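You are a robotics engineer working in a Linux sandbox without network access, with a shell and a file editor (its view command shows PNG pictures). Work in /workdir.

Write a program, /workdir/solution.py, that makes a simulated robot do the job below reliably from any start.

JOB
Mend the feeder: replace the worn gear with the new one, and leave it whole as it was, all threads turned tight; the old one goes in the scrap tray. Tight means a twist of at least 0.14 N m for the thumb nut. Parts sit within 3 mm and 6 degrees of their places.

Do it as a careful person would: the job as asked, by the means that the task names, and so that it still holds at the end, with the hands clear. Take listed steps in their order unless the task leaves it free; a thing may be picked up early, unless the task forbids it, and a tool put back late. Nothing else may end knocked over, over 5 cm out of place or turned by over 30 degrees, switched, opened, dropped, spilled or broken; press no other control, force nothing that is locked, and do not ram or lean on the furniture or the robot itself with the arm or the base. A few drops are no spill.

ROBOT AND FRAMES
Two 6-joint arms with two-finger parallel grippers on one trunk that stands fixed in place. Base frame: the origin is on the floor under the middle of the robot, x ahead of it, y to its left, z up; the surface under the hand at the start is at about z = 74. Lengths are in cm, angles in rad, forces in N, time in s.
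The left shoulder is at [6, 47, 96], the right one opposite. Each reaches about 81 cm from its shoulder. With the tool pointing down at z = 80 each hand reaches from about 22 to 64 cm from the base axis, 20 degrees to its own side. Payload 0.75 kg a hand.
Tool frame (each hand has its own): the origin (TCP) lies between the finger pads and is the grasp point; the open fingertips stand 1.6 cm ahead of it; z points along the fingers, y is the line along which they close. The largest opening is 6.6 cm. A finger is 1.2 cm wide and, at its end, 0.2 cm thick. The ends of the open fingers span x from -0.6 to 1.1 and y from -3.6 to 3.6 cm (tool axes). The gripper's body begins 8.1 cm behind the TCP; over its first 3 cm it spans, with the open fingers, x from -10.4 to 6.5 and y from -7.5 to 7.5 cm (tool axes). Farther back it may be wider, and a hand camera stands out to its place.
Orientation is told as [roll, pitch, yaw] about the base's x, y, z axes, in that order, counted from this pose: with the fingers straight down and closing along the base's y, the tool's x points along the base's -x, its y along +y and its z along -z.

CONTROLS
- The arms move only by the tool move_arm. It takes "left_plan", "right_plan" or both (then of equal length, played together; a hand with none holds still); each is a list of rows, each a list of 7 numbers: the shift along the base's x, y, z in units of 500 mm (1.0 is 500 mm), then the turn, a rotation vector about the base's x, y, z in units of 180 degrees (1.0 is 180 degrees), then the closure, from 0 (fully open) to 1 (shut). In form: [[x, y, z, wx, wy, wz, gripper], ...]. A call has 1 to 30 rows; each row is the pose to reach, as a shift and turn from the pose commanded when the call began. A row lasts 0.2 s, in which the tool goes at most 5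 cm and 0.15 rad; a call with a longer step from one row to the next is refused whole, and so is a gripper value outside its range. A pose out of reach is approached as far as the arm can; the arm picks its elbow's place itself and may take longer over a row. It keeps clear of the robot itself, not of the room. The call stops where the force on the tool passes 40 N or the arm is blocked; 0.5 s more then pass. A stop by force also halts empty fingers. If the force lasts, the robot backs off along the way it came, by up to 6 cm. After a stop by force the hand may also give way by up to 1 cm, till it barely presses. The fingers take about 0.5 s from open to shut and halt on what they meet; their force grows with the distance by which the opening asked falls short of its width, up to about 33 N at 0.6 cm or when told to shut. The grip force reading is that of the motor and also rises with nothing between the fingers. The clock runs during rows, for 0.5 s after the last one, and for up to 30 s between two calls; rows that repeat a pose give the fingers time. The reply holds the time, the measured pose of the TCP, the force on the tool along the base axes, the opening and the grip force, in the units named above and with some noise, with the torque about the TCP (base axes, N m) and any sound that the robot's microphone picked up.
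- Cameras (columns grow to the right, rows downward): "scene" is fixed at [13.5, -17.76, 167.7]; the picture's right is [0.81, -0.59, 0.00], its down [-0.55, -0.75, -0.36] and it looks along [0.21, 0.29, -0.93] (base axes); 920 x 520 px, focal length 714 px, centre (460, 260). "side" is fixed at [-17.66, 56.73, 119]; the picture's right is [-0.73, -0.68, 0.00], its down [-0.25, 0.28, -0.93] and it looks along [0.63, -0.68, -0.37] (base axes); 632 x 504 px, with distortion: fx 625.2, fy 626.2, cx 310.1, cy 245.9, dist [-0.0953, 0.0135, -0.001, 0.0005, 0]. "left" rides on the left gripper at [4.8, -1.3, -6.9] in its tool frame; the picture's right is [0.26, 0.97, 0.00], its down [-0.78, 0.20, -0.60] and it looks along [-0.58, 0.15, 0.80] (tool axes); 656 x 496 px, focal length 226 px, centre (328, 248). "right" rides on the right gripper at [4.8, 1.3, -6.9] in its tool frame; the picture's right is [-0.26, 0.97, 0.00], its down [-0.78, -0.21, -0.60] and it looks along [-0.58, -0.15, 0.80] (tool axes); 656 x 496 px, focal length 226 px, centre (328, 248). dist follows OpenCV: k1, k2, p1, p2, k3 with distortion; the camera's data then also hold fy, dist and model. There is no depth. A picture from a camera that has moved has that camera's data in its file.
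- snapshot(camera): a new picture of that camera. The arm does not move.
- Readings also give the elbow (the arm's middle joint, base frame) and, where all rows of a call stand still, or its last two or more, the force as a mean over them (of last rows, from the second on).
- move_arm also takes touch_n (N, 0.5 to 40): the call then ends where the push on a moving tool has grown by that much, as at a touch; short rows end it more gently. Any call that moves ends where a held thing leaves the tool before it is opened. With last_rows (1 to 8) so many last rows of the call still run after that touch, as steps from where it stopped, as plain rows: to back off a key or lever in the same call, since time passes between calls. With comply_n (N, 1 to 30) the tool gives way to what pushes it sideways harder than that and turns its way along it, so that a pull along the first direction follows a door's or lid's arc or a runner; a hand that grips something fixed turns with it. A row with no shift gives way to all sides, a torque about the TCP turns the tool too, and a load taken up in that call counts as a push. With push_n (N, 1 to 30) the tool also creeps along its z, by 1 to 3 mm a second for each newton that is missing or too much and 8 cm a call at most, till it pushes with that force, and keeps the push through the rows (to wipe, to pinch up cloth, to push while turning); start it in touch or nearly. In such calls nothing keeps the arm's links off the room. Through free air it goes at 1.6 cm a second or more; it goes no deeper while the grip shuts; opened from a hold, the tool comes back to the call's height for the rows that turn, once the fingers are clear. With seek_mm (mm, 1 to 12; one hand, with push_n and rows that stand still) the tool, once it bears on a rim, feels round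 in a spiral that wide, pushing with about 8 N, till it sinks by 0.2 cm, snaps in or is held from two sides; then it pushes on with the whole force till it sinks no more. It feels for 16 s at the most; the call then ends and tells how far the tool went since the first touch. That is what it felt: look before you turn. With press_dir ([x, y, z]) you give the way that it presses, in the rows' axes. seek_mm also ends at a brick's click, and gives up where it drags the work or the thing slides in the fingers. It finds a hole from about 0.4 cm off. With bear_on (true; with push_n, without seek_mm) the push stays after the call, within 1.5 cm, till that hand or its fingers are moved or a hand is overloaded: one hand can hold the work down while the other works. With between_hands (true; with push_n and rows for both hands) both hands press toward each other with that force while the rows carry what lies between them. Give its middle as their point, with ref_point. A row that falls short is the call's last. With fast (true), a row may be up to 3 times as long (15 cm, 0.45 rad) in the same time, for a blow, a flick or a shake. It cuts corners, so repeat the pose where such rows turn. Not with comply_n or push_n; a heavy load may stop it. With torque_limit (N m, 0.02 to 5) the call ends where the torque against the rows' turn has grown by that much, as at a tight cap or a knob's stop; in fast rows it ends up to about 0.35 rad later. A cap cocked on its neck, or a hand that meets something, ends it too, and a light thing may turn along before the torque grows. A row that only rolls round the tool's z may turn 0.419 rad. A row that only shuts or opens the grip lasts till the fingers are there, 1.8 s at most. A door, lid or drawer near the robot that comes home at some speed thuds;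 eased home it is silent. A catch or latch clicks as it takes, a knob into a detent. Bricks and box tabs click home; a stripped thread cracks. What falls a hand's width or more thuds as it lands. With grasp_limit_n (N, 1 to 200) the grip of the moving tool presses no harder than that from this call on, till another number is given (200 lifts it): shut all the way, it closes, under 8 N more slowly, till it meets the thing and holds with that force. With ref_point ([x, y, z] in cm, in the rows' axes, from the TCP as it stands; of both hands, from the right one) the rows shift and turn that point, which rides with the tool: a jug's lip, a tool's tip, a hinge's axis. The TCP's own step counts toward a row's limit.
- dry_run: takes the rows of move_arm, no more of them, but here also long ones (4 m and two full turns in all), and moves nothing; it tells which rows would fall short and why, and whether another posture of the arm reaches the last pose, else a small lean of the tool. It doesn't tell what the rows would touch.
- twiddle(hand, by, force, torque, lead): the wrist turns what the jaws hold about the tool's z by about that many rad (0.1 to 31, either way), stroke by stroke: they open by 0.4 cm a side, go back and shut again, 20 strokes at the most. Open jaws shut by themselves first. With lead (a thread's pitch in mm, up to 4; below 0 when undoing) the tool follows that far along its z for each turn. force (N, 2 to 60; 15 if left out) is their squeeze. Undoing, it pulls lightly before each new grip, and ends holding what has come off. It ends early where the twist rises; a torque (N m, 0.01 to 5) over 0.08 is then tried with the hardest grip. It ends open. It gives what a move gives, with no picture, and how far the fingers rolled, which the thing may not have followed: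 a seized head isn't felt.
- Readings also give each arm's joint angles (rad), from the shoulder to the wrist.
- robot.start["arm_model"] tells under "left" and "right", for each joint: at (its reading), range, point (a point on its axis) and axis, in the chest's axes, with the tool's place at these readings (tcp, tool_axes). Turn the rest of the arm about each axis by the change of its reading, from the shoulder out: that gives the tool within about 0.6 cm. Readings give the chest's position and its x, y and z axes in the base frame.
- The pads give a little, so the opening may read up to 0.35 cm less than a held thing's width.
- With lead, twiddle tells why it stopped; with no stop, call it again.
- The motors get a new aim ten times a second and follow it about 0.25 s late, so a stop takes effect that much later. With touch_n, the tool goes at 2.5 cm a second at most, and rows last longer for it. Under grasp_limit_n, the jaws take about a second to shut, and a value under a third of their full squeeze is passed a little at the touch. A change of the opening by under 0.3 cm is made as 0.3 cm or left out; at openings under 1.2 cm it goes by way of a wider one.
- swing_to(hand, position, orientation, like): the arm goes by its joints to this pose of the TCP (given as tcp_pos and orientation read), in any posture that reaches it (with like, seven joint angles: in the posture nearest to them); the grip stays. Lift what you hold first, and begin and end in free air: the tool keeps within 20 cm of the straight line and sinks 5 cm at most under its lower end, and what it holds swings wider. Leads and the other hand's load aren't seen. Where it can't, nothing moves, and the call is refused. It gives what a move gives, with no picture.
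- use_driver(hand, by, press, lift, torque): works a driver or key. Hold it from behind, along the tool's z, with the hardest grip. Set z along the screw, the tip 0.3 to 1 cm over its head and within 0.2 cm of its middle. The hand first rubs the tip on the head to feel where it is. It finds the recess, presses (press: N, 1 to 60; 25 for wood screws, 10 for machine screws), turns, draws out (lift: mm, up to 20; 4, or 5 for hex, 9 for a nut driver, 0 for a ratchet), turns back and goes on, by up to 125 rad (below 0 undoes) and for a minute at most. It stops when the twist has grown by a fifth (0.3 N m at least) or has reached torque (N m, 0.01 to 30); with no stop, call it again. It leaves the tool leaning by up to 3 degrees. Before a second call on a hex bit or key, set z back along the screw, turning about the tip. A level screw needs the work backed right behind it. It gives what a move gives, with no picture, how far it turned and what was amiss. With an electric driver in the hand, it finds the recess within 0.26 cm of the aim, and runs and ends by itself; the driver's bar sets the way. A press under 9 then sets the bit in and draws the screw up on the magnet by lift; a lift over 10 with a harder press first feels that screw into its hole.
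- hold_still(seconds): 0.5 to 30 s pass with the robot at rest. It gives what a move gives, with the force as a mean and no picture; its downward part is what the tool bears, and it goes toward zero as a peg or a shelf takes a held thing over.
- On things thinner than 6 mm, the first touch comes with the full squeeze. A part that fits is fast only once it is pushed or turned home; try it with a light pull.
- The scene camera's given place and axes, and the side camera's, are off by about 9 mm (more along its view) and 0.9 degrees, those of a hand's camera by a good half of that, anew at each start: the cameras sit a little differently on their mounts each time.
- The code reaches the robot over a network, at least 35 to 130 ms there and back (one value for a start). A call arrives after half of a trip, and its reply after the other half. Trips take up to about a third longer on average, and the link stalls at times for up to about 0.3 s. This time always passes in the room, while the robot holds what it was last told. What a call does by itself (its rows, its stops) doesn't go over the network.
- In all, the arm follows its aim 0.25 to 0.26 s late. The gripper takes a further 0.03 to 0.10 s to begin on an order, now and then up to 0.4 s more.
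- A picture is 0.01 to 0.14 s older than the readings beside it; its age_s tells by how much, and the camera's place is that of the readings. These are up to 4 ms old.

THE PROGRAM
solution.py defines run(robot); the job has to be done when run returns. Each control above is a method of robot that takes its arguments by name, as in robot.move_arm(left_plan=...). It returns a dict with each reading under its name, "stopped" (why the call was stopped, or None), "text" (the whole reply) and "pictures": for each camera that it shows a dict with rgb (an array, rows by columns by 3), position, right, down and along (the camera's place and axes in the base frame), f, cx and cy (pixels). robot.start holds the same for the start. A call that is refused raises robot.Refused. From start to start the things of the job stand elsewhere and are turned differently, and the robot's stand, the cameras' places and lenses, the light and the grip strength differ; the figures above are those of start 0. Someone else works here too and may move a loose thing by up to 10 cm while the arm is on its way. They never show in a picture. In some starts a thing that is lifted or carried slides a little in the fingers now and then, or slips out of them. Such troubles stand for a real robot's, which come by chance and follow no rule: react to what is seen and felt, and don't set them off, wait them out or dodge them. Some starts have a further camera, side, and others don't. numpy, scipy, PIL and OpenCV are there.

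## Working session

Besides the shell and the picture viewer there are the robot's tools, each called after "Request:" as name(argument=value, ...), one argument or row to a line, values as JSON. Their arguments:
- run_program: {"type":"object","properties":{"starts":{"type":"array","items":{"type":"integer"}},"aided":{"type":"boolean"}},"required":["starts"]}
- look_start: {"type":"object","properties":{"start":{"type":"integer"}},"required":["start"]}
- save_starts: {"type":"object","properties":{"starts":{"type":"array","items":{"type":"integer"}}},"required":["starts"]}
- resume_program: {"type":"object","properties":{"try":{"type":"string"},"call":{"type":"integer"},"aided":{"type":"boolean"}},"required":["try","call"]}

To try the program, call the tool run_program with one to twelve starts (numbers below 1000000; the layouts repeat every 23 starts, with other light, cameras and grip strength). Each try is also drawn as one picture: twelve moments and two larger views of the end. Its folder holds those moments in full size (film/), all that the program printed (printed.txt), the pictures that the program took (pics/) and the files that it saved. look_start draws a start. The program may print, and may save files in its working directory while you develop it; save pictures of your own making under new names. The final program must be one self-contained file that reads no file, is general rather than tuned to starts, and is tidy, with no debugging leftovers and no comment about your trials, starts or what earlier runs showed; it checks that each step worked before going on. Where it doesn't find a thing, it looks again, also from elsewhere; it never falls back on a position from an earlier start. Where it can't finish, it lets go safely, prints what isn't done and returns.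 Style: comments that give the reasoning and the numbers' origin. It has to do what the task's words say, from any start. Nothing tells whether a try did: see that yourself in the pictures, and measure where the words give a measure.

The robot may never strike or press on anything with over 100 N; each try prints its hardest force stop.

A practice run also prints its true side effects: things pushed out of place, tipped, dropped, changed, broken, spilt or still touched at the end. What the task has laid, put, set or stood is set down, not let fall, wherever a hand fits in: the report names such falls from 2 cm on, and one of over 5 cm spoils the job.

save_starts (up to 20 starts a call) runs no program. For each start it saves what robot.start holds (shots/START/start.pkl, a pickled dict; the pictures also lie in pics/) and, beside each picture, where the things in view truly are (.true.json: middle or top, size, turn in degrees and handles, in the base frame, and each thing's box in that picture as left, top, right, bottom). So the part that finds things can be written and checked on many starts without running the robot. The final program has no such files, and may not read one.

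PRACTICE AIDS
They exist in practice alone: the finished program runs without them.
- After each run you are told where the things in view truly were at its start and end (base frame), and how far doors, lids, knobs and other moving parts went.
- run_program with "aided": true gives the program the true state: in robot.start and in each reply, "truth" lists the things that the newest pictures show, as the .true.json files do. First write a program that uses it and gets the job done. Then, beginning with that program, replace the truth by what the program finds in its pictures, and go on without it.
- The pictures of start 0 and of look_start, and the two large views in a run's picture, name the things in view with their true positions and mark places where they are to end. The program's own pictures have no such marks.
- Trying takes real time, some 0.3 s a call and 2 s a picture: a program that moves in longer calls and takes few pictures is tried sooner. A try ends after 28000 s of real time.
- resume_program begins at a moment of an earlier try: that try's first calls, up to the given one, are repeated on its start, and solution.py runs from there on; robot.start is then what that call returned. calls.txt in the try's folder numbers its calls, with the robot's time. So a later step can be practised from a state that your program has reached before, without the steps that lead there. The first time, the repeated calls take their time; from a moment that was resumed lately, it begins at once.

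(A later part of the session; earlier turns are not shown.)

```bash
cd /workdir; cat src/50_job.py
```

```text
# ---------------------------------------------------------------- the job

PAD = 0.25          # the middle of the pads' ends lies this far along the tool's x
TEETH = 1.94        # what the fingers read on a gear's teeth
LEAN = 38 * DEG     # leaned so far, the gripper's body is 1.5 cm over the bench
ASKEW = 10 * DEG    # a part that is so far off the fingers' axis would jam on its pin
PITCH = 0.08        # of the nut's thread
ASKED = 0.14        # N m on the nut
TIGHT = 0.21        # what it is turned to, as readings scatter by 0.03


def title(name):
    return PARTS[name].title if name in PARTS else dict(tray='scrap tray', dish='spares dish')[name]


class Job:
    """Knows where everything is, and moves the parts one at a time.

    Places count from the feeder as the scene camera first shows it; each hand learns its own
    errors against that. A part is in `mounted`, in `loose`, in a hand, or else has to be sought.
    """

    def __init__(self, robot):
        _J['job'] = self; robot = SPY(robot)  #dbg
        self.robot = robot
        self.hands = [Hand(robot, 'left'), Hand(robot, 'right')]
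        self.active = None
        self.mounted, self.loose = ['worn', 'cover', 'nut', 'wheel'], {}
        self.last_seen, self.laid_with = {}, {}
        self.laid_for = {}      # the hands that are to take a part from where it has been laid
        self.tried = []         # the tool's poses in the tries to take the part that is now wanted
        self.blocked = []       # where a part could not be laid
        self.upset = None       # the thing with which a step has just gone wrong
        self.tight = self.snapped = False
        self.thread = 0.0       # how far the nut has been undone, rad
        self.twists = []        # what the wrist has read in running it down

    # ---- what is where

    def feeder_model(self, sharp=('cover',)):
        return FRAME + [Solid(piece.stuff, piece.points + PARTS[name].seat, piece.sharp and name in sharp)
                        for name in self.mounted for piece in solids(MODEL[name])]

    def bodies(self, but=None):
        """Everything on the bench as (model, pose)."""
        bodies = [(FRAME, self.feeder)] + [(MODEL[name], self.seat(name)) for name in self.mounted if name != but]
        return bodies + [(MODEL[name], pose) for name, pose in self.loose.items() if name != but]

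    def seat(self, name, height=None):
        x, y, z = PARTS[name].seat
        return self.feeder @ Pose([x, y, z if height is None else height])

    def inside(self, holder, place):
        """How far a place is within the walls of the tray or the dish."""
        if holder not in self.loose:
            return -np.inf
        return INSIDE[holder] - np.abs(self.loose[holder].inv() @ place)[:2].max()

    def forget(self, name):
        self.loose.pop(name, None)
        self.laid_for.pop(name, None)
        if name in self.mounted:
            self.mounted.remove(name)

    def survey(self):
        """A scene picture with both arms out of the way. The dish is only an obstacle, so it is never missed."""
        self.use(None)
        self.forget('dish')
        view = View(self.robot.snapshot(camera='scene')['pictures']['scene'])
        self.bench = Bench(view)
        KEEP('scene', view)  #dbg
        return view

    def find_feeder(self):
        """Look for the feeder with the scene camera, then with each hand's from over its half of the bench."""
        model = self.feeder_model(sharp=('cover', 'wheel'))
        for hand in (None, None, *self.hands):
            view = self.first_view = self.survey()
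            self.first_bench, self.active, others = self.bench, hand, ()
            if hand:
                hand.travel(pointing_down([42, 8 * hand.sign, BENCH + 26]))
                view, others = hand.look(), hand.in_the_way()
                KEEP('feeder', view, hand)  #dbg
            found = scan(view, self.bench, model, turns(360, 15), others)
            merit, pose = max(found, key=itemgetter(0), default=(0, None))
            LOG('feeder', merit, pose and pose.p, pose and pose.yaw / DEG)  #dbg
            if merit > 0.55:    # the feeder scores 0.7 or more, other things under 0.4
                self.feeder = upright([*pose.p[:2], BENCH], pose.yaw)
                self.homes = dict(feeder=(self.feeder.p, 11))       # places with a radius: see may_hold
                self.last_seen = dict(tray=self.feeder.p, dish=self.feeder.p)
                return
        raise Trouble('the feeder is not to be seen')

    def may_hold(self, place):
        """Whether a thing of the job can be here: not amid what else stood on the bench at first."""
        near = [length((place - known)[:2]) < reach for known, reach in self.homes.values()]
        return len(near) < 3 or any(near) or self.first_bench.room[self.first_bench.cell(place)] > 0.5

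    def shade_fits(self, view, name, pose):
        pixel = view.project(pose @ middle_of(MODEL[name]) + 0.4 * UP)
        shade = np.median(tint(cv2.getRectSubPix(view.smooth, (9, 9), tuple(pixel)))[..., 2]) - self.bench.colour[2]
        darkest, brightest = SHADES.get(name, (-np.inf, np.inf))
        return darkest < shade < brightest

    def shows(self, view, name):
        """Whether a scene picture has a loose thing at its place: it matches by over 0.65, bare bench by under 0.45."""
        outline = Outline(view, MODEL[name], self.loose[name], self.bodies(but=name), fine=False)
        return outline.match(view, 4).max() > 0.55 and self.shade_fits(view, name, self.loose[name])

    def missing(self, view):
        """The loose things that a scene picture doesn't show at their places. They will have to be sought."""
        gone = [name for name in self.loose if not self.shows(view, name)]
        LOG('gone', gone)  #dbg
        for name in gone:
            self.forget(name)
        return gone

    def tried_at(self, place):
        return [tool for tool in self.tried if length((tool @ [0, 0, TIP] - place)[:2]) < 1.8]

    def against(self, name, place):
        """What speaks against a thing's being at a place, in the units of a merit.

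        It may be far from where it last was, have been sought there in vain, or be another round part that is missed.
        """
        ways = {other: length((place - last)[:2]) for other, last in self.last_seen.items() if other not in self.loose}
        rival = name in SHADES and any(ways.get(other, np.inf) < 2.5 for other in SHADES if other != name)
        return np.interp(ways[name], [0, 20, 60], [0, 0.08, 1]) + 0.15 * len(self.tried_at(place)) + 0.2 * rival

    def sight(self, name, view, others, earlier=None):
        """Take the likeliest place of a thing in a view.

        What was not there in an earlier scene picture is likelier, and may be lying on its side.
        """
        rests = turns(dict(tray=90, dish=90, cover=180).get(name, 1), 10)
        found = scan(view, self.bench, MODEL[name], rests, others)
        if earlier:
            rests += [resting(name, np.pi / 2, rest.yaw) for rest in turns(360, 30) if name in FALLEN]
            fresh = scan(view.changed_since(earlier), self.bench, MODEL[name], rests, others)
            found += [(merit + 0.15, pose) for merit, pose in fresh]
            found = [(merit, pose) for merit, pose in found if self.shade_fits(view, name, pose)]
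        found = [(merit - self.against(name, pose.p), pose) for merit, pose in found if self.may_hold(pose.p)]
        merit, pose = max(found, key=itemgetter(0), default=(0, None))
        LOG('sight', name, [f'{m:.2f} {(p.p - self.feeder.p)[:2]}' for m, p in sorted(found, key=lambda e: -e[0])[:5]])  #dbg
        if merit < 0.45:    # a doubtful place is worth the close look that comes before any grasp
            return False
        pose = upright([*(pose @ middle_of(MODEL[name]))[:2], BENCH], pose.yaw)
        if name in PARTS and any(self.inside(holder, pose.p) > 0 for holder in INSIDE):
            pose = Pose(view.onto_level(pose.p, BENCH + FLOOR), pose.R)
        self.loose[name] = pose
        if name in ('tray', 'new'):
            self.homes.setdefault(name, (pose.p, 7))
        self.last_seen[name] = pose.p
        TRUTH(name, pose)  #dbg
        return True

    def seek(self, name):
        """Look for a thing with the scene camera, then with a hand's from three sides of its last place.

        A falling part may have knocked others away. Those are sought first, lest they be taken for it.
        """
        view = self.survey()
        if self.missing(view):
            return
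        self.sight('dish', view, self.bodies())
        if self.sight(name, view, self.bodies(), self.first_view):
            return
        last = self.last_seen[name]
        hand = self.choose(last, self.worker, 6 * DEG)
        self.use(hand)
        hand.set_opening(OPENING)
        for yaw in np.array([0, -90, 90]) * DEG:
            above = pointing_down([*last[:2], BENCH + 19], yaw) @ Pose([3, 0, 0])
            self.approach(hand, hand.leaned(above)[0], 0)
            if self.sight(name, self.see(hand), self.bodies() + hand.in_the_way()):
                return
        failure = Mishap if self.tried else Trouble     # places that were given up get another chance
        self.tried = []
        raise failure(f'the {title(name)} is not to be seen')

    def see(self, hand):
        """A hand picture, from which the hand's errors and the sit of its load are brought up to date."""
        view = hand.look()
        hand.see_fixed(view, self.feeder_model(), self.feeder, [(MODEL[name], at) for name, at in self.loose.items()])
        if hand.held:
            hand.see_held(view, self.bodies())
            TRUTH(hand.held, hand.pose @ hand.grip)  #dbg
        KEEP(CALLER(hand), view, hand)  #dbg
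        return view

    def spot(self, hand, view, name, reach):
        """Find a loose thing in a hand picture, near where it should be."""
        expected, others = self.loose.pop(name), self.bodies() + hand.in_the_way()
        pose, merit = make_out(view, name, expected, others, reach)
        LOG('spot', name, merit, 'tilt', pose.tilt / DEG, pose.p - self.feeder.p, 'moved', pose.p - expected.p)  #dbg
        TRUTH(name, pose)  #dbg
        if merit < THERE:
            raise Mishap(f'the {title(name)} is not where it was')
        self.loose[name], self.last_seen[name] = pose, pose.p

    def spot_walls(self, hand, view, place):
        """Find the tray or the dish in a hand picture, if it has a wall within the fingers' way round a place."""
        for holder in INSIDE:
            if abs(self.inside(holder, place)) < 3:
                known = self.loose[holder]
                with suppress(Mishap):
                    self.spot(hand, view, holder, 45)
                self.loose.setdefault(holder, known)

    def sits(self, hand, view, name, height):
        """How far a part is seen over this height on its pin; None if it isn't seen there."""
        place, others = self.seat(name, height), self.bodies(but=name) + hand.in_the_way()
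        starts = [place.shifted(UP * dz) for dz in (0, 0.4, -0.4)]
        fit = fit_part(view, name, starts, place, [0.05, 0.05, 0.5, 0.02, 0.02, 0.08], others)
        LOG('sits', name, fit.merit, fit.count, fit.pose.p - place.p)  #dbg
        TRUTH(name, fit.pose)  #dbg
        return fit.pose.p[2] - place.p[2] if fit.merit > THERE else None

    # ---- getting about

    def use(self, hand):
        """Only one arm is over the work at a time; the other waits at its own side, out of the scene picture."""
        if self.active not in (None, hand):
            rest = self.active
            rest.travel(rest.pose.shifted(UP * max(0, CARRY + 6 - rest.height)), self.parked(rest))
            rest.swing(rest.command)
        self.active = hand
        if hand and not hand.calibrated:
            self.calibrate(hand)

    @staticmethod
    def parked(hand):
        return pointing_down([28, 45 * hand.sign, 100])

    def calibrate(self, hand):
        """Look at the fingers and the feeder from well above, then closer.

        A dark thing behind a fingertip can pass for a piece of it, so pictures at two openings have to agree.
        """
        for back, aside, height in ((6, 0, 18), (9, 4, 20), (5, -3, 16), (10, 0, 24)):
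            hand.set_opening(OPENING)
            hand.travel(pointing_down(self.feeder.p + [-back, aside * hand.sign, height]))
            view = hand.look()
            known = hand.see_fingers(view) and hand.see_fixed(view, self.feeder_model(), self.feeder)
            KEEP('calib', view, hand)  #dbg
            hand.set_opening(3.0)
            if known and hand.see_fingers(hand.look(), within=0.15):
                hand.travel(pointing_down(self.feeder.p + [-4, 0, CARRY + TIP + 0.5]))
                view = hand.look()
                hand.calibrated = hand.see_fixed(view, self.feeder_model(), self.feeder)
                KEEP('calib', view, hand)  #dbg
                if hand.calibrated:
                    return
            hand.forget()
        raise Trouble(f'the {hand.side} camera does not show the feeder')

    def approach(self, hand, tool, height):
        """Go over everything to a pose, but stay so far above it."""
        def aloft(pose):
            return pose.shifted(UP * max(0, CARRY - hand.height_at(pose)))
        hand.travel(aloft(hand.pose), aloft(tool), tool.shifted(UP * height))

    def clearance(self, tool, opening, but=None):
        """The least gap round the gripper. What else shows on the bench is taken to be 3 cm high."""
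        own = gripper_points(opening)
        points, body = tool @ own, tool @ own[own[:, 2] < -5]
        high = body[:, 2] - BENCH
        unknown = np.maximum(high - 3, self.bench.room[self.bench.cell(body)])
        return min(self.bench.gap(points), high.min(), unknown.min(), gap_between(points, self.bodies(but)))

    def room(self, name, tool):
        return self.clearance(tool, self.opening(name), but=name)

    def stance(self, hand, tools, name, yaw, axis=UP):
        """The best of these tool poses, leaned as far as the reach asks, or away from the trunk.

        Room round the gripper counts most; then a tool along the part's axis, a lean that the pads
        can pivot with, and another side than in a try that failed; last the wished yaw. A part that is
        taken askew has to be laid down once more, which is only worth it with under 0.3 cm of room.
        """
        room = partial(self.room, name)

        def cost(tool):
            failed = sum(abs(wrap(tool.yaw - other.yaw)) < 50 * DEG for other in self.tried_at(tool @ [0, 0, TIP]))
            askew = np.interp(angle_between(axis, -tool.R[:, 2]), [0, ASKEW, 2 * ASKEW, np.pi], [0, 1.4, 7.2, 29.5])
            return (np.interp(room(tool), [-5, 0, 1.5], [260, 9, 0]) + 100 * (not hand.attains(tool))
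                    + askew + 12 * abs(tool.R[2, 1]) + 3 * abs(axis @ tool.R[:, 1])
                    + 5 * failed + axis[2] ** 2 * abs(wrap(tool.yaw - yaw)))
< truncated lines 291-502 >
...spot, yaw + np.pi, 0.75 * lean))
            if all(self.clearance(tool, PARTS[name].opening) > margin and hand.reaches(tool) for tool in tools):
                LOG('lay', name, spot - self.feeder.p, yaw / DEG, 'lean', 180 - tools[0].tilt / DEG, 'tilt', (tools[0] @ hand.grip).tilt / DEG, 'margin', margin, again, 'room', self.bench.room[self.bench.cell(spot)], 'ways', np.array([other.way_to(spot) for other in reachers]))  #dbg
                self.approach(hand, tools[0], 2.5)
                self.see(hand)
                self.set_down(hand, self.laying(hand, spot, yaw, lean))
                self.laid_for[name] = reachers
                return
        raise Trouble('there is no room on the bench')

    def scrap(self, hand):
        """Stand the worn gear in the tray; in a far tray, 1.5 cm to the near side."""
        def aim(yaws):
            tray = self.loose['tray'].p + UP * FLOOR
            spot = tray + 1.5 * unit((hand.shoulder - tray) * [1, 1, 0]) * (hand.lean_at(tray) > 0)
            return self.stance(hand, [upright(spot, yaw) @ hand.grip.inv() for yaw in yaws], 'worn', self.across)

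        tool = aim(self.feeder.yaw + np.arange(24) * np.pi / 12)
        self.approach(hand, tool, 5.0)
        self.spot(hand, self.see(hand), 'tray', 45)
        tool = aim([(tool @ hand.grip).yaw])
        hand.travel(tool.shifted(UP * 2.5))
        self.set_down(hand, tool)

    def off_pin(self, hand):
        """How far the load is seen beside and over the place where it should rest.

        In touch the links give, so the readings are up to 0.4 cm low; such a picture isn't kept in mind.
        """
        name, error, doubt = hand.held, hand.error, hand.doubt
        hand.doubt = hand.widened([0.1, 0.1, 0.3])
        self.see(hand)
        miss = hand.pose @ hand.point - self.seat(name, PARTS[name].rests).p
        hand.error, hand.doubt = error, doubt
        LOG('put_on', name, 'aside', length(miss[:2]), 'over', miss[2])  #dbg
        return length(miss[:2]), miss[2]

    def put_on(self, hand):
        """Thread the load onto its pin. If it stays on the tip, the hole is felt for; then it is aimed anew."""
        name, part = hand.held, PARTS[hand.held]
        down = 0.27 if name == 'new' else 0.2       # a seated part may look this high; little of the gear shows

        def at(height):
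            return self.seat(name, height) @ upright([0, 0, 0], spin) @ hand.grip.inv()

        spin = np.pi * (abs(wrap((self.feeder @ hand.grip.inv()).yaw - self.across)) > np.pi / 2)
        self.approach(hand, at(part.entry), 2.0)
        self.see(hand)
        for wide in (3, 4, 6):
            hand.slide(at(part.entry + 0.9))
            self.see(hand)
            hand.slide(at(part.entry + 0.35))
            hand.settle(at(part.entry + 0.35))
            hand.heard.clear()
            hand.slide(at(part.rests - 0.9), 0.25, 8)
            aside, over = self.off_pin(hand)
            if aside < 0.45 and over > down:
                hand.feel(wide)
                aside, over = self.off_pin(hand)
            if aside < 0.45 and over <= down:   # beside its pin, a part is 0.8 cm off at the least
                break
            hand.relax()
            hand.rise(part.entry + 1.2 - hand.height, 25)
        else:
            raise Mishap(f'the {part.title} does not go on')
        if name == 'wheel':
            hand.slide(hand.pose.shifted(-0.6 * UP), 0.25, 20, until='snap')
        self.let_go(hand)
        self.snapped = name == 'wheel' and 'snap' in hand.heard
        self.mounted.append(name)
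        if self.sits(hand, self.see(hand), name, part.rests) is None:
            raise Mishap(f'the {part.title} has not stayed on')

    def press_wheel(self, hand):
        """Press on the wheel with the shut fingers till it snaps, or bears well over the 25 N that a push fit takes."""
        top = pointing_down(self.seat('wheel').p + UP * (1.6 + TIP), self.across) @ Pose([-PAD, 0, 0])
        self.approach(hand, top, 1.5)
        hand.set_opening(0.2)
        hand.swing(hand.command)
        self.see(hand)
        hand.heard.clear()
        hand.slide(top.shifted(-1.0 * UP), 0.25, 33, until='snap')
        borne = hand.bearing
        hand.relax()
        hand.travel(top.shifted(UP * 2))
        self.snapped = 'snap' in hand.heard or borne > 33
        if not self.snapped:
            raise Mishap('the feed wheel has not snapped on')

    # ---- the thumb nut

    def nut_height(self):
        return PARTS['nut'].seat[2] + np.clip(PITCH * self.thread / (2 * np.pi), 0, 0.5)

    def grip_nut(self, hand, roll):
        """From just over the nut, roll the wrist to this angle and take the nut on the wrist's axis."""
        hand.roll(roll - hand.rolled)
        tool = self.grasp('nut', self.seat('nut', self.nut_height()).p, hand.pose.yaw, pad=0)
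        self.close_on(hand, 'nut', tool)

    def release_nut(self, hand):
        hand.relax()
        hand.set_opening(PARTS['nut'].opening)

    def unscrew(self, hand):
        """Turn the nut back stroke by stroke, till a light pull lifts it. Its 0.5 cm of thread take about seven."""
        self.reach_for(hand, 'nut', self.grasp('nut', self.seat('nut').p, self.across, pad=0))
        for _ in range(16):
            self.grip_nut(hand, -STROKE)
            start = hand.rolled
            hand.roll(STROKE - start)
            self.thread += hand.rolled - start
            STATE(hand, f'undone {self.thread:.1f}')  #dbg
            place = self.seat('nut', self.nut_height())
            held = hand.pose.inv() @ place
            if hand.rise(0.7, limit=10):
                self.hold(hand, 'nut', hand.pose @ held)
                return
            self.release_nut(hand)
        raise Trouble('the thumb nut does not come off')

    def turn_nut(self, hand, angle):
        """Turn the gripped nut clockwise, and tell the twist beyond the wrist's friction.

        That friction is the usual reading, as the nut runs freely nearly all the way.
        """
        hand.roll(-angle)
        self.thread -= angle
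        self.twists.append(hand.twist)
        LOG(f'  screw #{_J["n"]} {self.thread:.2f} tw {hand.twist:.2f} over {hand.twist - np.median(self.twists[:30]):.2f} w {hand.width} B {hand.bearing:.1f} z {hand.height:.2f}')  #dbg
        return hand.twist - np.median(self.twists[:30])

    def stroke_down(self, hand):
        """One stroke; True if it ended early on the nut's twist. Once the nut bears, that grows by 0.7 N m per rad.

        Over 0.07 N m is more than the readings' scatter, and the steps are then short. Pads that slip
        would walk off the nut after a radian, so 0.7 rad under such a twist end the stroke too.
        """
        self.grip_nut(hand, STROKE)
        hand.slide(hand.pose.shifted(-0.6 * UP), 0.1, 5)    # the thread only takes under a light push
        over, hard = [0.0] * 7, False
        while hand.rolled > 0.1 - STROKE and not hard:
            # The last stroke of undoing may have been idle, so the seat can come that much earlier.
            angle = 0.1 if max(over[-3:]) > 0.07 else 0.25 if self.thread < 2 * STROKE + 1 else 1.0
            over.append(self.turn_nut(hand, min(angle, hand.rolled + STROKE)))
            hard = np.median(over[-3:]) >= TIGHT or over[-7] > 0.07 and np.mean(over[-7:]) > 0.07
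        self.release_nut(hand)
        return hard

    def screw_down(self, hand):
        """Run the nut down till it is hard to turn, see that it is down, and try its twist with a fresh grip."""
        tool = self.grasp('nut', self.seat('nut', self.nut_height()).p, self.across, pad=0)
        self.reach_for(hand, 'nut', tool)
        if not any(self.stroke_down(hand) for _ in range(12)):
            raise Mishap('the thumb nut does not get tight')
        hand.rise(1.5)
        hand.roll(hand.sign * hand.angles_for(tool)[5] - hand.rolled)
        gap = self.sits(hand, self.see(hand), 'nut', None)
        if gap is None or gap > 0.15:
            raise Mishap('the thumb nut is hard to turn, but not down')
        self.grip_nut(hand, hand.rolled)
        # The pads may slide for 0.3 rad, over half a lobe of the nut, before the twist builds up.
        self.tight = any(self.turn_nut(hand, 0.05) >= ASKED + 0.03 for _ in range(7))
        LOG('PROBE', self.twists[-1] - np.median(self.twists[:30]))  #dbg
        self.release_nut(hand)
        hand.rise(1.5)
        if not self.tight:
            raise Mishap('the twist on the thumb nut reads too low with a fresh grip')

    # ---- the steps

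    def choose_worker(self):
        """The hand nearer to the feeder does the work there.

        The scene camera may be 3 cm off, and from 59 cm on each one more leans the tool by 3 degrees.
        So a close call at full stretch is left to the hands' own cameras.
        """
        def way(hand):
            return max(hand.way_to(self.seat(name).p) for name in ('nut', 'wheel'))

        first, second = sorted(self.hands, key=way)
        self.use(first)
        if way(first) > max(EASY_REACH, way(second) - 3):
            self.use(second)
        self.worker = min((hand for hand in self.hands if hand.calibrated), key=way)
        LOG('WORKER', self.worker.side, [(hand.side, round(way(hand), 1), hand.calibrated) for hand in self.hands])  #dbg

    def choose(self, place, first, lean):
        """The hand for a place: `first`, unless it would lean more than this and the other is better off."""
        second = self.hands[first is self.hands[0]]
        return first if first.lean_at(place) <= max(lean, second.lean_at(place) + 3 * DEG) else second

    def recover(self):
        """After a mishap, get the hand clear. A part that was on the feeder or in the hand may now be on its pin."""
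        name, hand = self.upset, self.active
        if hand and hand.held:
            hand.relax()
            hand.rise(1.5, 30)
        elif hand:
            place, was_up = hand.pose.p, name not in self.last_seen
            if hand.closure == 1:
                hand.set_opening(PARTS[name].opening)
            hand.rise(1.0)
            hand.travel(hand.pose.shifted(UP * max(0, CARRY - hand.height)))
            hand.swing(hand.command)
            on_pin = was_up and hand is self.worker and length((place - self.seat(name).p)[:2]) < 5
            if on_pin:
                hand.set_opening(PARTS[name].opening)
                hand.travel(self.grasp(name, self.seat(name, CARRY).p, self.across))
                on_pin = self.sits(hand, self.see(hand), name, PARTS[name].seat[2]) is not None
            self.forget(name)
            if on_pin:
                self.mounted.append(name)
            else:
                self.last_seen.setdefault(name, place)
        self.upset = None

    def move(self, name, goal):
        """Bring a part to the 'bench', the 'tray' or the 'feeder'. What one hand can't reach, the other hands on."""
        giver = self.choose(self.loose['tray'].p, self.worker, 12 * DEG) if goal == 'tray' else self.worker
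        if name in self.mounted:
            taker = self.worker
        else:
            taker = giver if giver in self.laid_for.get(name, ()) else self.choose(self.loose[name].p, giver, 6 * DEG)
        self.use(taker)
        (self.take_off if name in self.mounted else self.pick_up)(taker, name)
        if not taker.held:
            return
        askew = taker.holds_fallen or goal == 'feeder' and taker.grip.tilt < np.pi - ASKEW
        if taker is not giver:
            self.lay_aside(taker, self.hands)
        elif goal == 'bench' or askew:
            self.lay_aside(giver, [giver])
        else:
            (self.scrap if goal == 'tray' else self.put_on)(giver)

    def fasten(self, name):
        self.use(self.worker)
        (self.screw_down if name == 'nut' else self.press_wheel)(self.worker)

    def scrapped(self):
        return 'worn' in self.loose and self.inside('tray', self.loose['worn'].p) > 0

    def to_do(self):
        """What is not done yet, in its order, as (words, thing, step)."""
        held = {hand.held: hand for hand in self.hands if hand.held}
        steps = [('get clear of', self.upset, self.recover)] if self.upset else []
        steps += [('lay down', name, partial(self.lay_aside, hand, [hand])) for name, hand in held.items()]
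        steps += [('find', name, partial(self.seek, name)) for name in ('tray', 'cover', 'wheel', 'new', 'worn', 'nut')
                  if name not in [*self.mounted, *self.loose, *held]]
        stripping = 'worn' in self.mounted
        if stripping:
            steps += [('take off', name, partial(self.move, name, 'bench')) for name in self.mounted[:0:-1]]
        if not self.scrapped():
            steps.append(('scrap', 'worn', partial(self.move, 'worn', 'tray')))
        for name in ('new', 'cover', 'nut', 'wheel'):
            if stripping or name not in self.mounted:
                steps.append(('put on', name, partial(self.move, name, 'feeder')))
            if name in ('nut', 'wheel') and not (self.tight if name == 'nut' else self.snapped):
                steps.append(('fasten', name, partial(self.fasten, name)))
        return steps

    def run(self):
        for hand in self.hands:
            hand.swing(hand.angles_for(self.parked(hand)))
        self.find_feeder()
        for name in ('tray', 'dish'):
            self.sight(name, self.first_view, self.bodies())
        self.last_seen['new'] = self.last_seen['dish']      # where spares are likeliest to be
        self.sight('new', self.first_view, self.bodies())
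        self.choose_worker()
        tries = Counter()
        while self.to_do() or self.missing(self.survey()):      # that last look also clears the hands
            words, name, step = self.to_do()[0]
            tries[words, name] += 1
            if tries[words, name] > 16:
                raise Trouble(f'all tries to {words} the {title(name)} have failed')
            try:
                LOG('MOVE', words, name, f'#{_J.get("n")}')  #dbg
                step()
            except (Mishap, self.robot.Refused) as mishap:
                print(f'Trying again: {mishap}.')
                LOG('MISHAP', mishap, f'#{_J.get("n")}')  #dbg
                self.upset = name
        LOG('DONE', f'#{_J.get("n")}')  #dbg

    def withdraw(self):
        """End with empty hands, clear of the work. A load that can't be laid anywhere is lowered till it is borne."""
        hand = self.active
        if hand and hand.held:
            hand.slide(hand.pose.shifted(-UP * (hand.height + 1)))
            self.let_go(hand)
        elif hand:
            hand.rise(1.0)
        self.use(None)


def run(robot):
    job = Job(robot)
    try:
        job.run()
    except (Trouble, Mishap, robot.Refused) as trouble:
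        print(f'Not finished: {trouble}.')
        print('Not done:', '; '.join(f'{words} the {title(name)}' for words, name, _ in job.to_do()))
        LOG('FAILED', trouble)  #dbg
        with suppress(Mishap, robot.Refused):
            job.withdraw()
```

```bash
cd /workdir; cp dev/final_053.py solution.py; sed -n 288,505p src/50_job.py
```

```text
            return (np.interp(room(tool), [-5, 0, 1.5], [260, 9, 0]) + 100 * (not hand.attains(tool))
                    + askew + 12 * abs(tool.R[2, 1]) + 3 * abs(axis @ tool.R[:, 1])
                    + 5 * failed + axis[2] ** 2 * abs(wrap(tool.yaw - yaw)))

        leans = (0, 12, 24) if hand.near_trunk(tools[0]) else (0,)      # each 6 degrees gain about 1 cm there
        tools = [hand.leaned(tool.turned(turn([0, lean * DEG, 0]), [0, 0, TIP]))[0] for lean in leans for tool in tools]
        best = next(filter(hand.allowed, sorted(tools, key=cost)), None)
        if best is None:
            raise Mishap(f'the place for the {title(name)} is too near the trunk')
        LOG('stance', name, 'yaw', best.yaw / DEG, 'lean', 180 - best.tilt / DEG, 'to axis', angle_between(axis, -best.R[:, 2]) / DEG, 'room', room(best), 'cost', cost(best))  #dbg
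        if not hand.held:
            self.tried.append(best)
        # The shapes are known to some millimetres only. As the hand feels its way down, each try may dare more.
        if room(best) < -0.3 * max(len(self.tried), 1):
            raise Mishap(f'there is no room for the gripper at the {title(name)}')
        return best

    def fallen(self, name):
        return name in self.loose and self.loose[name].tilt > 20 * DEG

    def opening(self, name):
        return PARTS[name].opening + 0.6 * self.fallen(name)

    @property
    def across(self):
        """The tool's yaw at the feeder: the fingers close across the cover, clear of the posts."""
        return self.feeder.yaw - np.pi / 2

    @staticmethod
    def grasp(name, place, yaw, pad=PAD):
        return pointing_down(place + UP * (PARTS[name].tips + TIP), yaw) @ Pose([-pad, 0, 0])

    # ---- taking

    def close_on(self, hand, name, tool):
        """Go down round a part and shut the fingers. On a gear's teeth they are too low: it is taken by its hub."""
        if not hand.slide(tool) and hand.height > hand.height_at(tool) + 0.5:
            raise Mishap(f'the fingers came down on something at the {title(name)}')
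        for higher in (0, 0.3):
            hand.settle(tool.shifted(UP * higher), 0.1)
            hand.set_opening(-1)
            STATE(hand, 'shut', tool)  #dbg
            if abs(hand.width - PARTS[name].width) < 0.3 or self.fallen(name) and hand.width > 1.2:
                return
            if name not in ('worn', 'new') or abs(hand.width - TEETH) > 0.2:
                break
            hand.set_opening(PARTS[name].opening)
        raise Mishap(f'the fingers have no proper hold of the {title(name)}')

    def hold(self, hand, name, place):
        """Note that the part has come into the hand; the pads have set it square between them.

        A round part has no turn of its own: it is given the one that it would have on the feeder.
        """
        grip, middle = hand.pose.inv() @ place, middle_of(MODEL[name])
        axis = grip.R[:, 2] * ([1, 0, 1] if abs(grip.R[1, 2]) < 0.7 else [0, 1, 0])
        R = grip.R if name == 'cover' else TOOL_DOWN @ turn(UP * np.pi / 2)
        R = turn_onto(R[:, 2], axis) @ R
        hand.held, hand.grip, hand.held_width = name, Pose(grip @ middle * [1, 0, 1] - R @ middle, R), hand.width
        self.forget(name)
        self.last_seen.pop(name, None)
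        self.tried = []

    def reach_for(self, hand, name, tool):
        """Come down to just over a mounted part, looking on the way."""
        hand.set_opening(PARTS[name].opening)
        self.approach(hand, tool, 3.2)
        hand.swing(hand.command)
        self.see(hand)
        hand.slide(tool.shifted(UP * 1.6), 0.5)
        self.see(hand)

    def take_off(self, hand, name):
        place = self.seat(name)
        if name == 'nut':
            self.unscrew(hand)
        else:
            tool = self.grasp(name, place.p, self.across)
            self.reach_for(hand, name, tool)
            self.close_on(hand, name, tool)
            self.hold(hand, name, place)
        # Push fits let go at up to 25 N; the arm stops at 40.
        if not hand.rise(PARTS[name].entry + 0.8 - hand.height, limit=35):
            self.let_go(hand)
            self.mounted.append(name)
            raise Mishap(f'the {title(name)} does not come off')

    def grasps(self, name):
        """The ways to take a loose part. A fallen one is taken by its middle, across its axis or by its ends."""
        place, pads = self.loose[name], [PAD, 0, TIP]
        yaws = self.across + np.arange(24) * np.pi / 12
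        if not self.fallen(name):
            yaws = place.yaw + np.array([-1, 1]) * np.pi / 2 if name == 'cover' else yaws
            tools = [self.grasp(name, place.p, yaw) for yaw in yaws]
            return [tool.turned(turn(tool.R[:, 1] * pitch * DEG), pads) for tool in tools for pitch in (0, -20, 20)]
        yaws = yaws if place.tilt > 170 * DEG else place.yaw + np.arange(4) * np.pi / 2
        middle, tools = place @ (middle_of(MODEL[name]) + 0.2 * UP), []
        for yaw in yaws:
            for pitch in np.linspace(-LEAN, LEAN, 9):
                tool = pointing_down(middle, yaw) @ Pose(R=turn([0, pitch, 0])) @ Pose([-PAD, 0, 0.45 - TIP])
                tips = (tool @ fingers(0)[0].points)[:, 2].min() - lowest(name, place)
                tools.append(tool.shifted(UP * max(0.25 - tips, 0)))
        return tools

    def over_rim(self, name, tool):
        """A grasp that would meet the dish is raised over its rim, if the pads then still find upright faces."""
        place, points = self.loose[name], tool @ gripper_points(self.opening(name))
        level = BENCH + RIM + 0.25      # the hand's height is known to 0.2 cm
        square = abs(place.R[2, 2]) > 0.9 or abs(place.R[:, 2] @ tool.R[:, 1]) > 0.5
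        cramped = 'dish' in self.loose and gap_between(points, [(MODEL['dish'], self.loose['dish'])]) < 0.4
        if cramped and square and highest(name, place) > level + 0.25:
            return tool.shifted(UP * max(level - points[:, 2].min(), 0))
        return tool

    def pick_up(self, hand, name):
        """Take a loose part, if possible just as it was laid down, so that it keeps its turn.

        It is looked at twice on the way down. If the plan doesn't suit how it lies, the hand stays empty for a new one.
        """
        place, tools = self.loose[name], [self.over_rim(name, tool) for tool in self.grasps(name)]
        plan = self.stance(hand, tools, name, self.laid_with.get(name, self.across), place.R[:, 2])
        least_room = min(self.room(name, plan), 0.45) - 0.3
        hand.set_opening(self.opening(name))
        self.approach(hand, plan, 3.8)
        hand.swing(hand.command)
        for reach, height in ((45, 1.8), (15, 0)):
            view = self.see(hand)
            self.spot_walls(hand, view, place.p)
            self.spot(hand, view, name, reach)
            tool = self.loose[name] @ place.inv() @ plan
            tipped = angle_between(self.loose[name].R[:, 2], place.R[:, 2]) > 15 * DEG
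            if tipped or self.room(name, tool) < least_room or not hand.allowed(tool):
                LOG('REPLAN', tipped, self.room(name, tool), least_room)  #dbg
                self.tried.pop()
                return
            if height:
                if length((tool.p - hand.pose.p)[:2]) > 1.0:
                    hand.travel(tool.shifted(UP * 3.5))
                hand.slide(tool.shifted(UP * height), 0.5)
        self.close_on(hand, name, tool)
        self.hold(hand, name, self.loose[name])
        hand.rise(0.8)

    # ---- putting

    def let_go(self, hand):
        """Open where the hand is, and draw the fingers straight up off the part. Returns where that is left."""
        name, place = hand.held, hand.pose @ hand.grip
        hand.relax()
        hand.held = None
        hand.set_opening(PARTS[name].opening)
        STATE(hand, 'open')  #dbg
        hand.rise(1.2)
        hand.travel(hand.pose.shifted(UP * 2.2))
        return place

    def set_down(self, hand, tool):
        """Lower the load till the bench or the tray bears it."""
        name = hand.held
        hand.slide(tool.shifted(UP * 0.6), 0.5)
        if hand.slide(tool.shifted(-1.2 * UP)) or hand.height > hand.height_at(tool) + 0.7:
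            self.blocked.append(tool @ hand.grip.p)
            raise Mishap(f'the {title(name)} did not meet the ground where it should')
        level = lowest(name, tool @ hand.grip)
        place = self.let_go(hand)
        self.loose[name] = upright([*(place @ middle_of(MODEL[name]))[:2], level], place.yaw)
        self.last_seen[name], self.laid_with[name] = place.p, tool.yaw
        self.spot(hand, self.see(hand), name, 45)

    @staticmethod
    def laying(hand, spot, yaw, lean):
        """The tool's pose with its load on a spot, as upright as a lean of the tool up to this makes it."""
        axis = hand.grip.R[:, 2]
        pitch = np.clip(np.arctan2(axis[0], 1e-3 - axis[2]), -lean, lean)
        R = pointing_down(spot, yaw).R @ turn([0, pitch, 0]) @ hand.grip.R
        return Pose(spot) @ grounded(hand.held, R) @ hand.grip.inv()

    def free_spots(self, name, reachers):
        """Places on the bench for a part, the best first.

        It should have 3.5 cm of room for the fingers, lie within 56 cm of these hands' shoulders so that
        they needn't lean, keep off the bench's rim and the trunk, and be near the feeder but not behind it.
        """
        grid = Bench.GRID[::4, ::4].reshape(-1, 3)
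        room = self.bench.room[self.bench.cell(grid)]
        for other in self.loose.keys() - {'dish'}:
            room = np.minimum(room, np.linalg.norm(grid - self.loose[other].p, axis=1) - radius_of(MODEL[other]))
        for place in self.blocked:
            room = np.minimum(room, np.linalg.norm(grid - place, axis=1) - 2)
        room = room - radius_of(MODEL[name])
        far = np.max([hand.way_to(grid) for hand in reachers], axis=0)
        cost = (8 * np.maximum(3.5 - room, 0) + 1e3 * (room < 0.5) + 4 * np.maximum(far - 56, 0)
                + 2 * np.maximum(7 - self.bench.inland[self.bench.cell(grid)], 0)
                + 10 * np.maximum(TRUNK + 3.5 - grid[:, 0], 0)
                + np.linalg.norm(grid - self.feeder.p, axis=1) + np.maximum(grid[:, 0] - self.feeder.p[0], 0))
        return grid[np.argsort(cost)]

    def lay_aside(self, hand, reachers):
        """Lay the load on bare bench, where these hands can take it again with the tool upright.

        A fallen part was taken with the tool leaning one way and is laid with it leaning the other. So it
        drops onto its foot, or from its head onto its side; for that case there must be room to do this again.
        On a crowded bench less will do, down to a spot that takes a lean of 25 degrees to reach.
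        """
        name, twice = hand.held, hand.grip.tilt < 115 * DEG
        spots = self.free_spots(name, reachers)
        yaws = self.across + np.radians(sorted(range(-150, 181, 30), key=lambda angle: (angle % 90 > 0, abs(angle))))
        places = [*product(yaws, spots[:40]), *product(yaws, spots[40:240:4])]      # the best 40 cm2, then 200 more
        wishes = ((2.0, LEAN, twice, 0), (0.7, LEAN, twice, 0), (0.7, LEAN, False, 3), (0.7, 0.7 * LEAN, False, 9))
        for (margin, lean, again, stretch), (yaw, spot) in product(wishes, places):
            if any(other.way_to(spot) > EASY_REACH + stretch for other in reachers):
                continue
            tools = [self.laying(hand, spot, yaw, lean), self.laying(hand, spot, yaw, 0)]
            if again:
                tools.append(self.laying(hand, spot, yaw + np.pi, 0.75 * lean))
            if all(self.clearance(tool, PARTS[name].opening) > margin and hand.reaches(tool) for tool in tools):
                LOG('lay', name, spot - self.feeder.p, yaw / DEG, 'lean', 180 - tools[0].tilt / DEG, 'tilt', (tools[0] @ hand.grip).tilt / DEG, 'margin', margin, again, 'room', self.bench.room[self.bench.cell(spot)], 'ways', np.array([other.way_to(spot) for other in reachers]))  #dbg
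                self.approach(hand, tools[0], 2.5)
```

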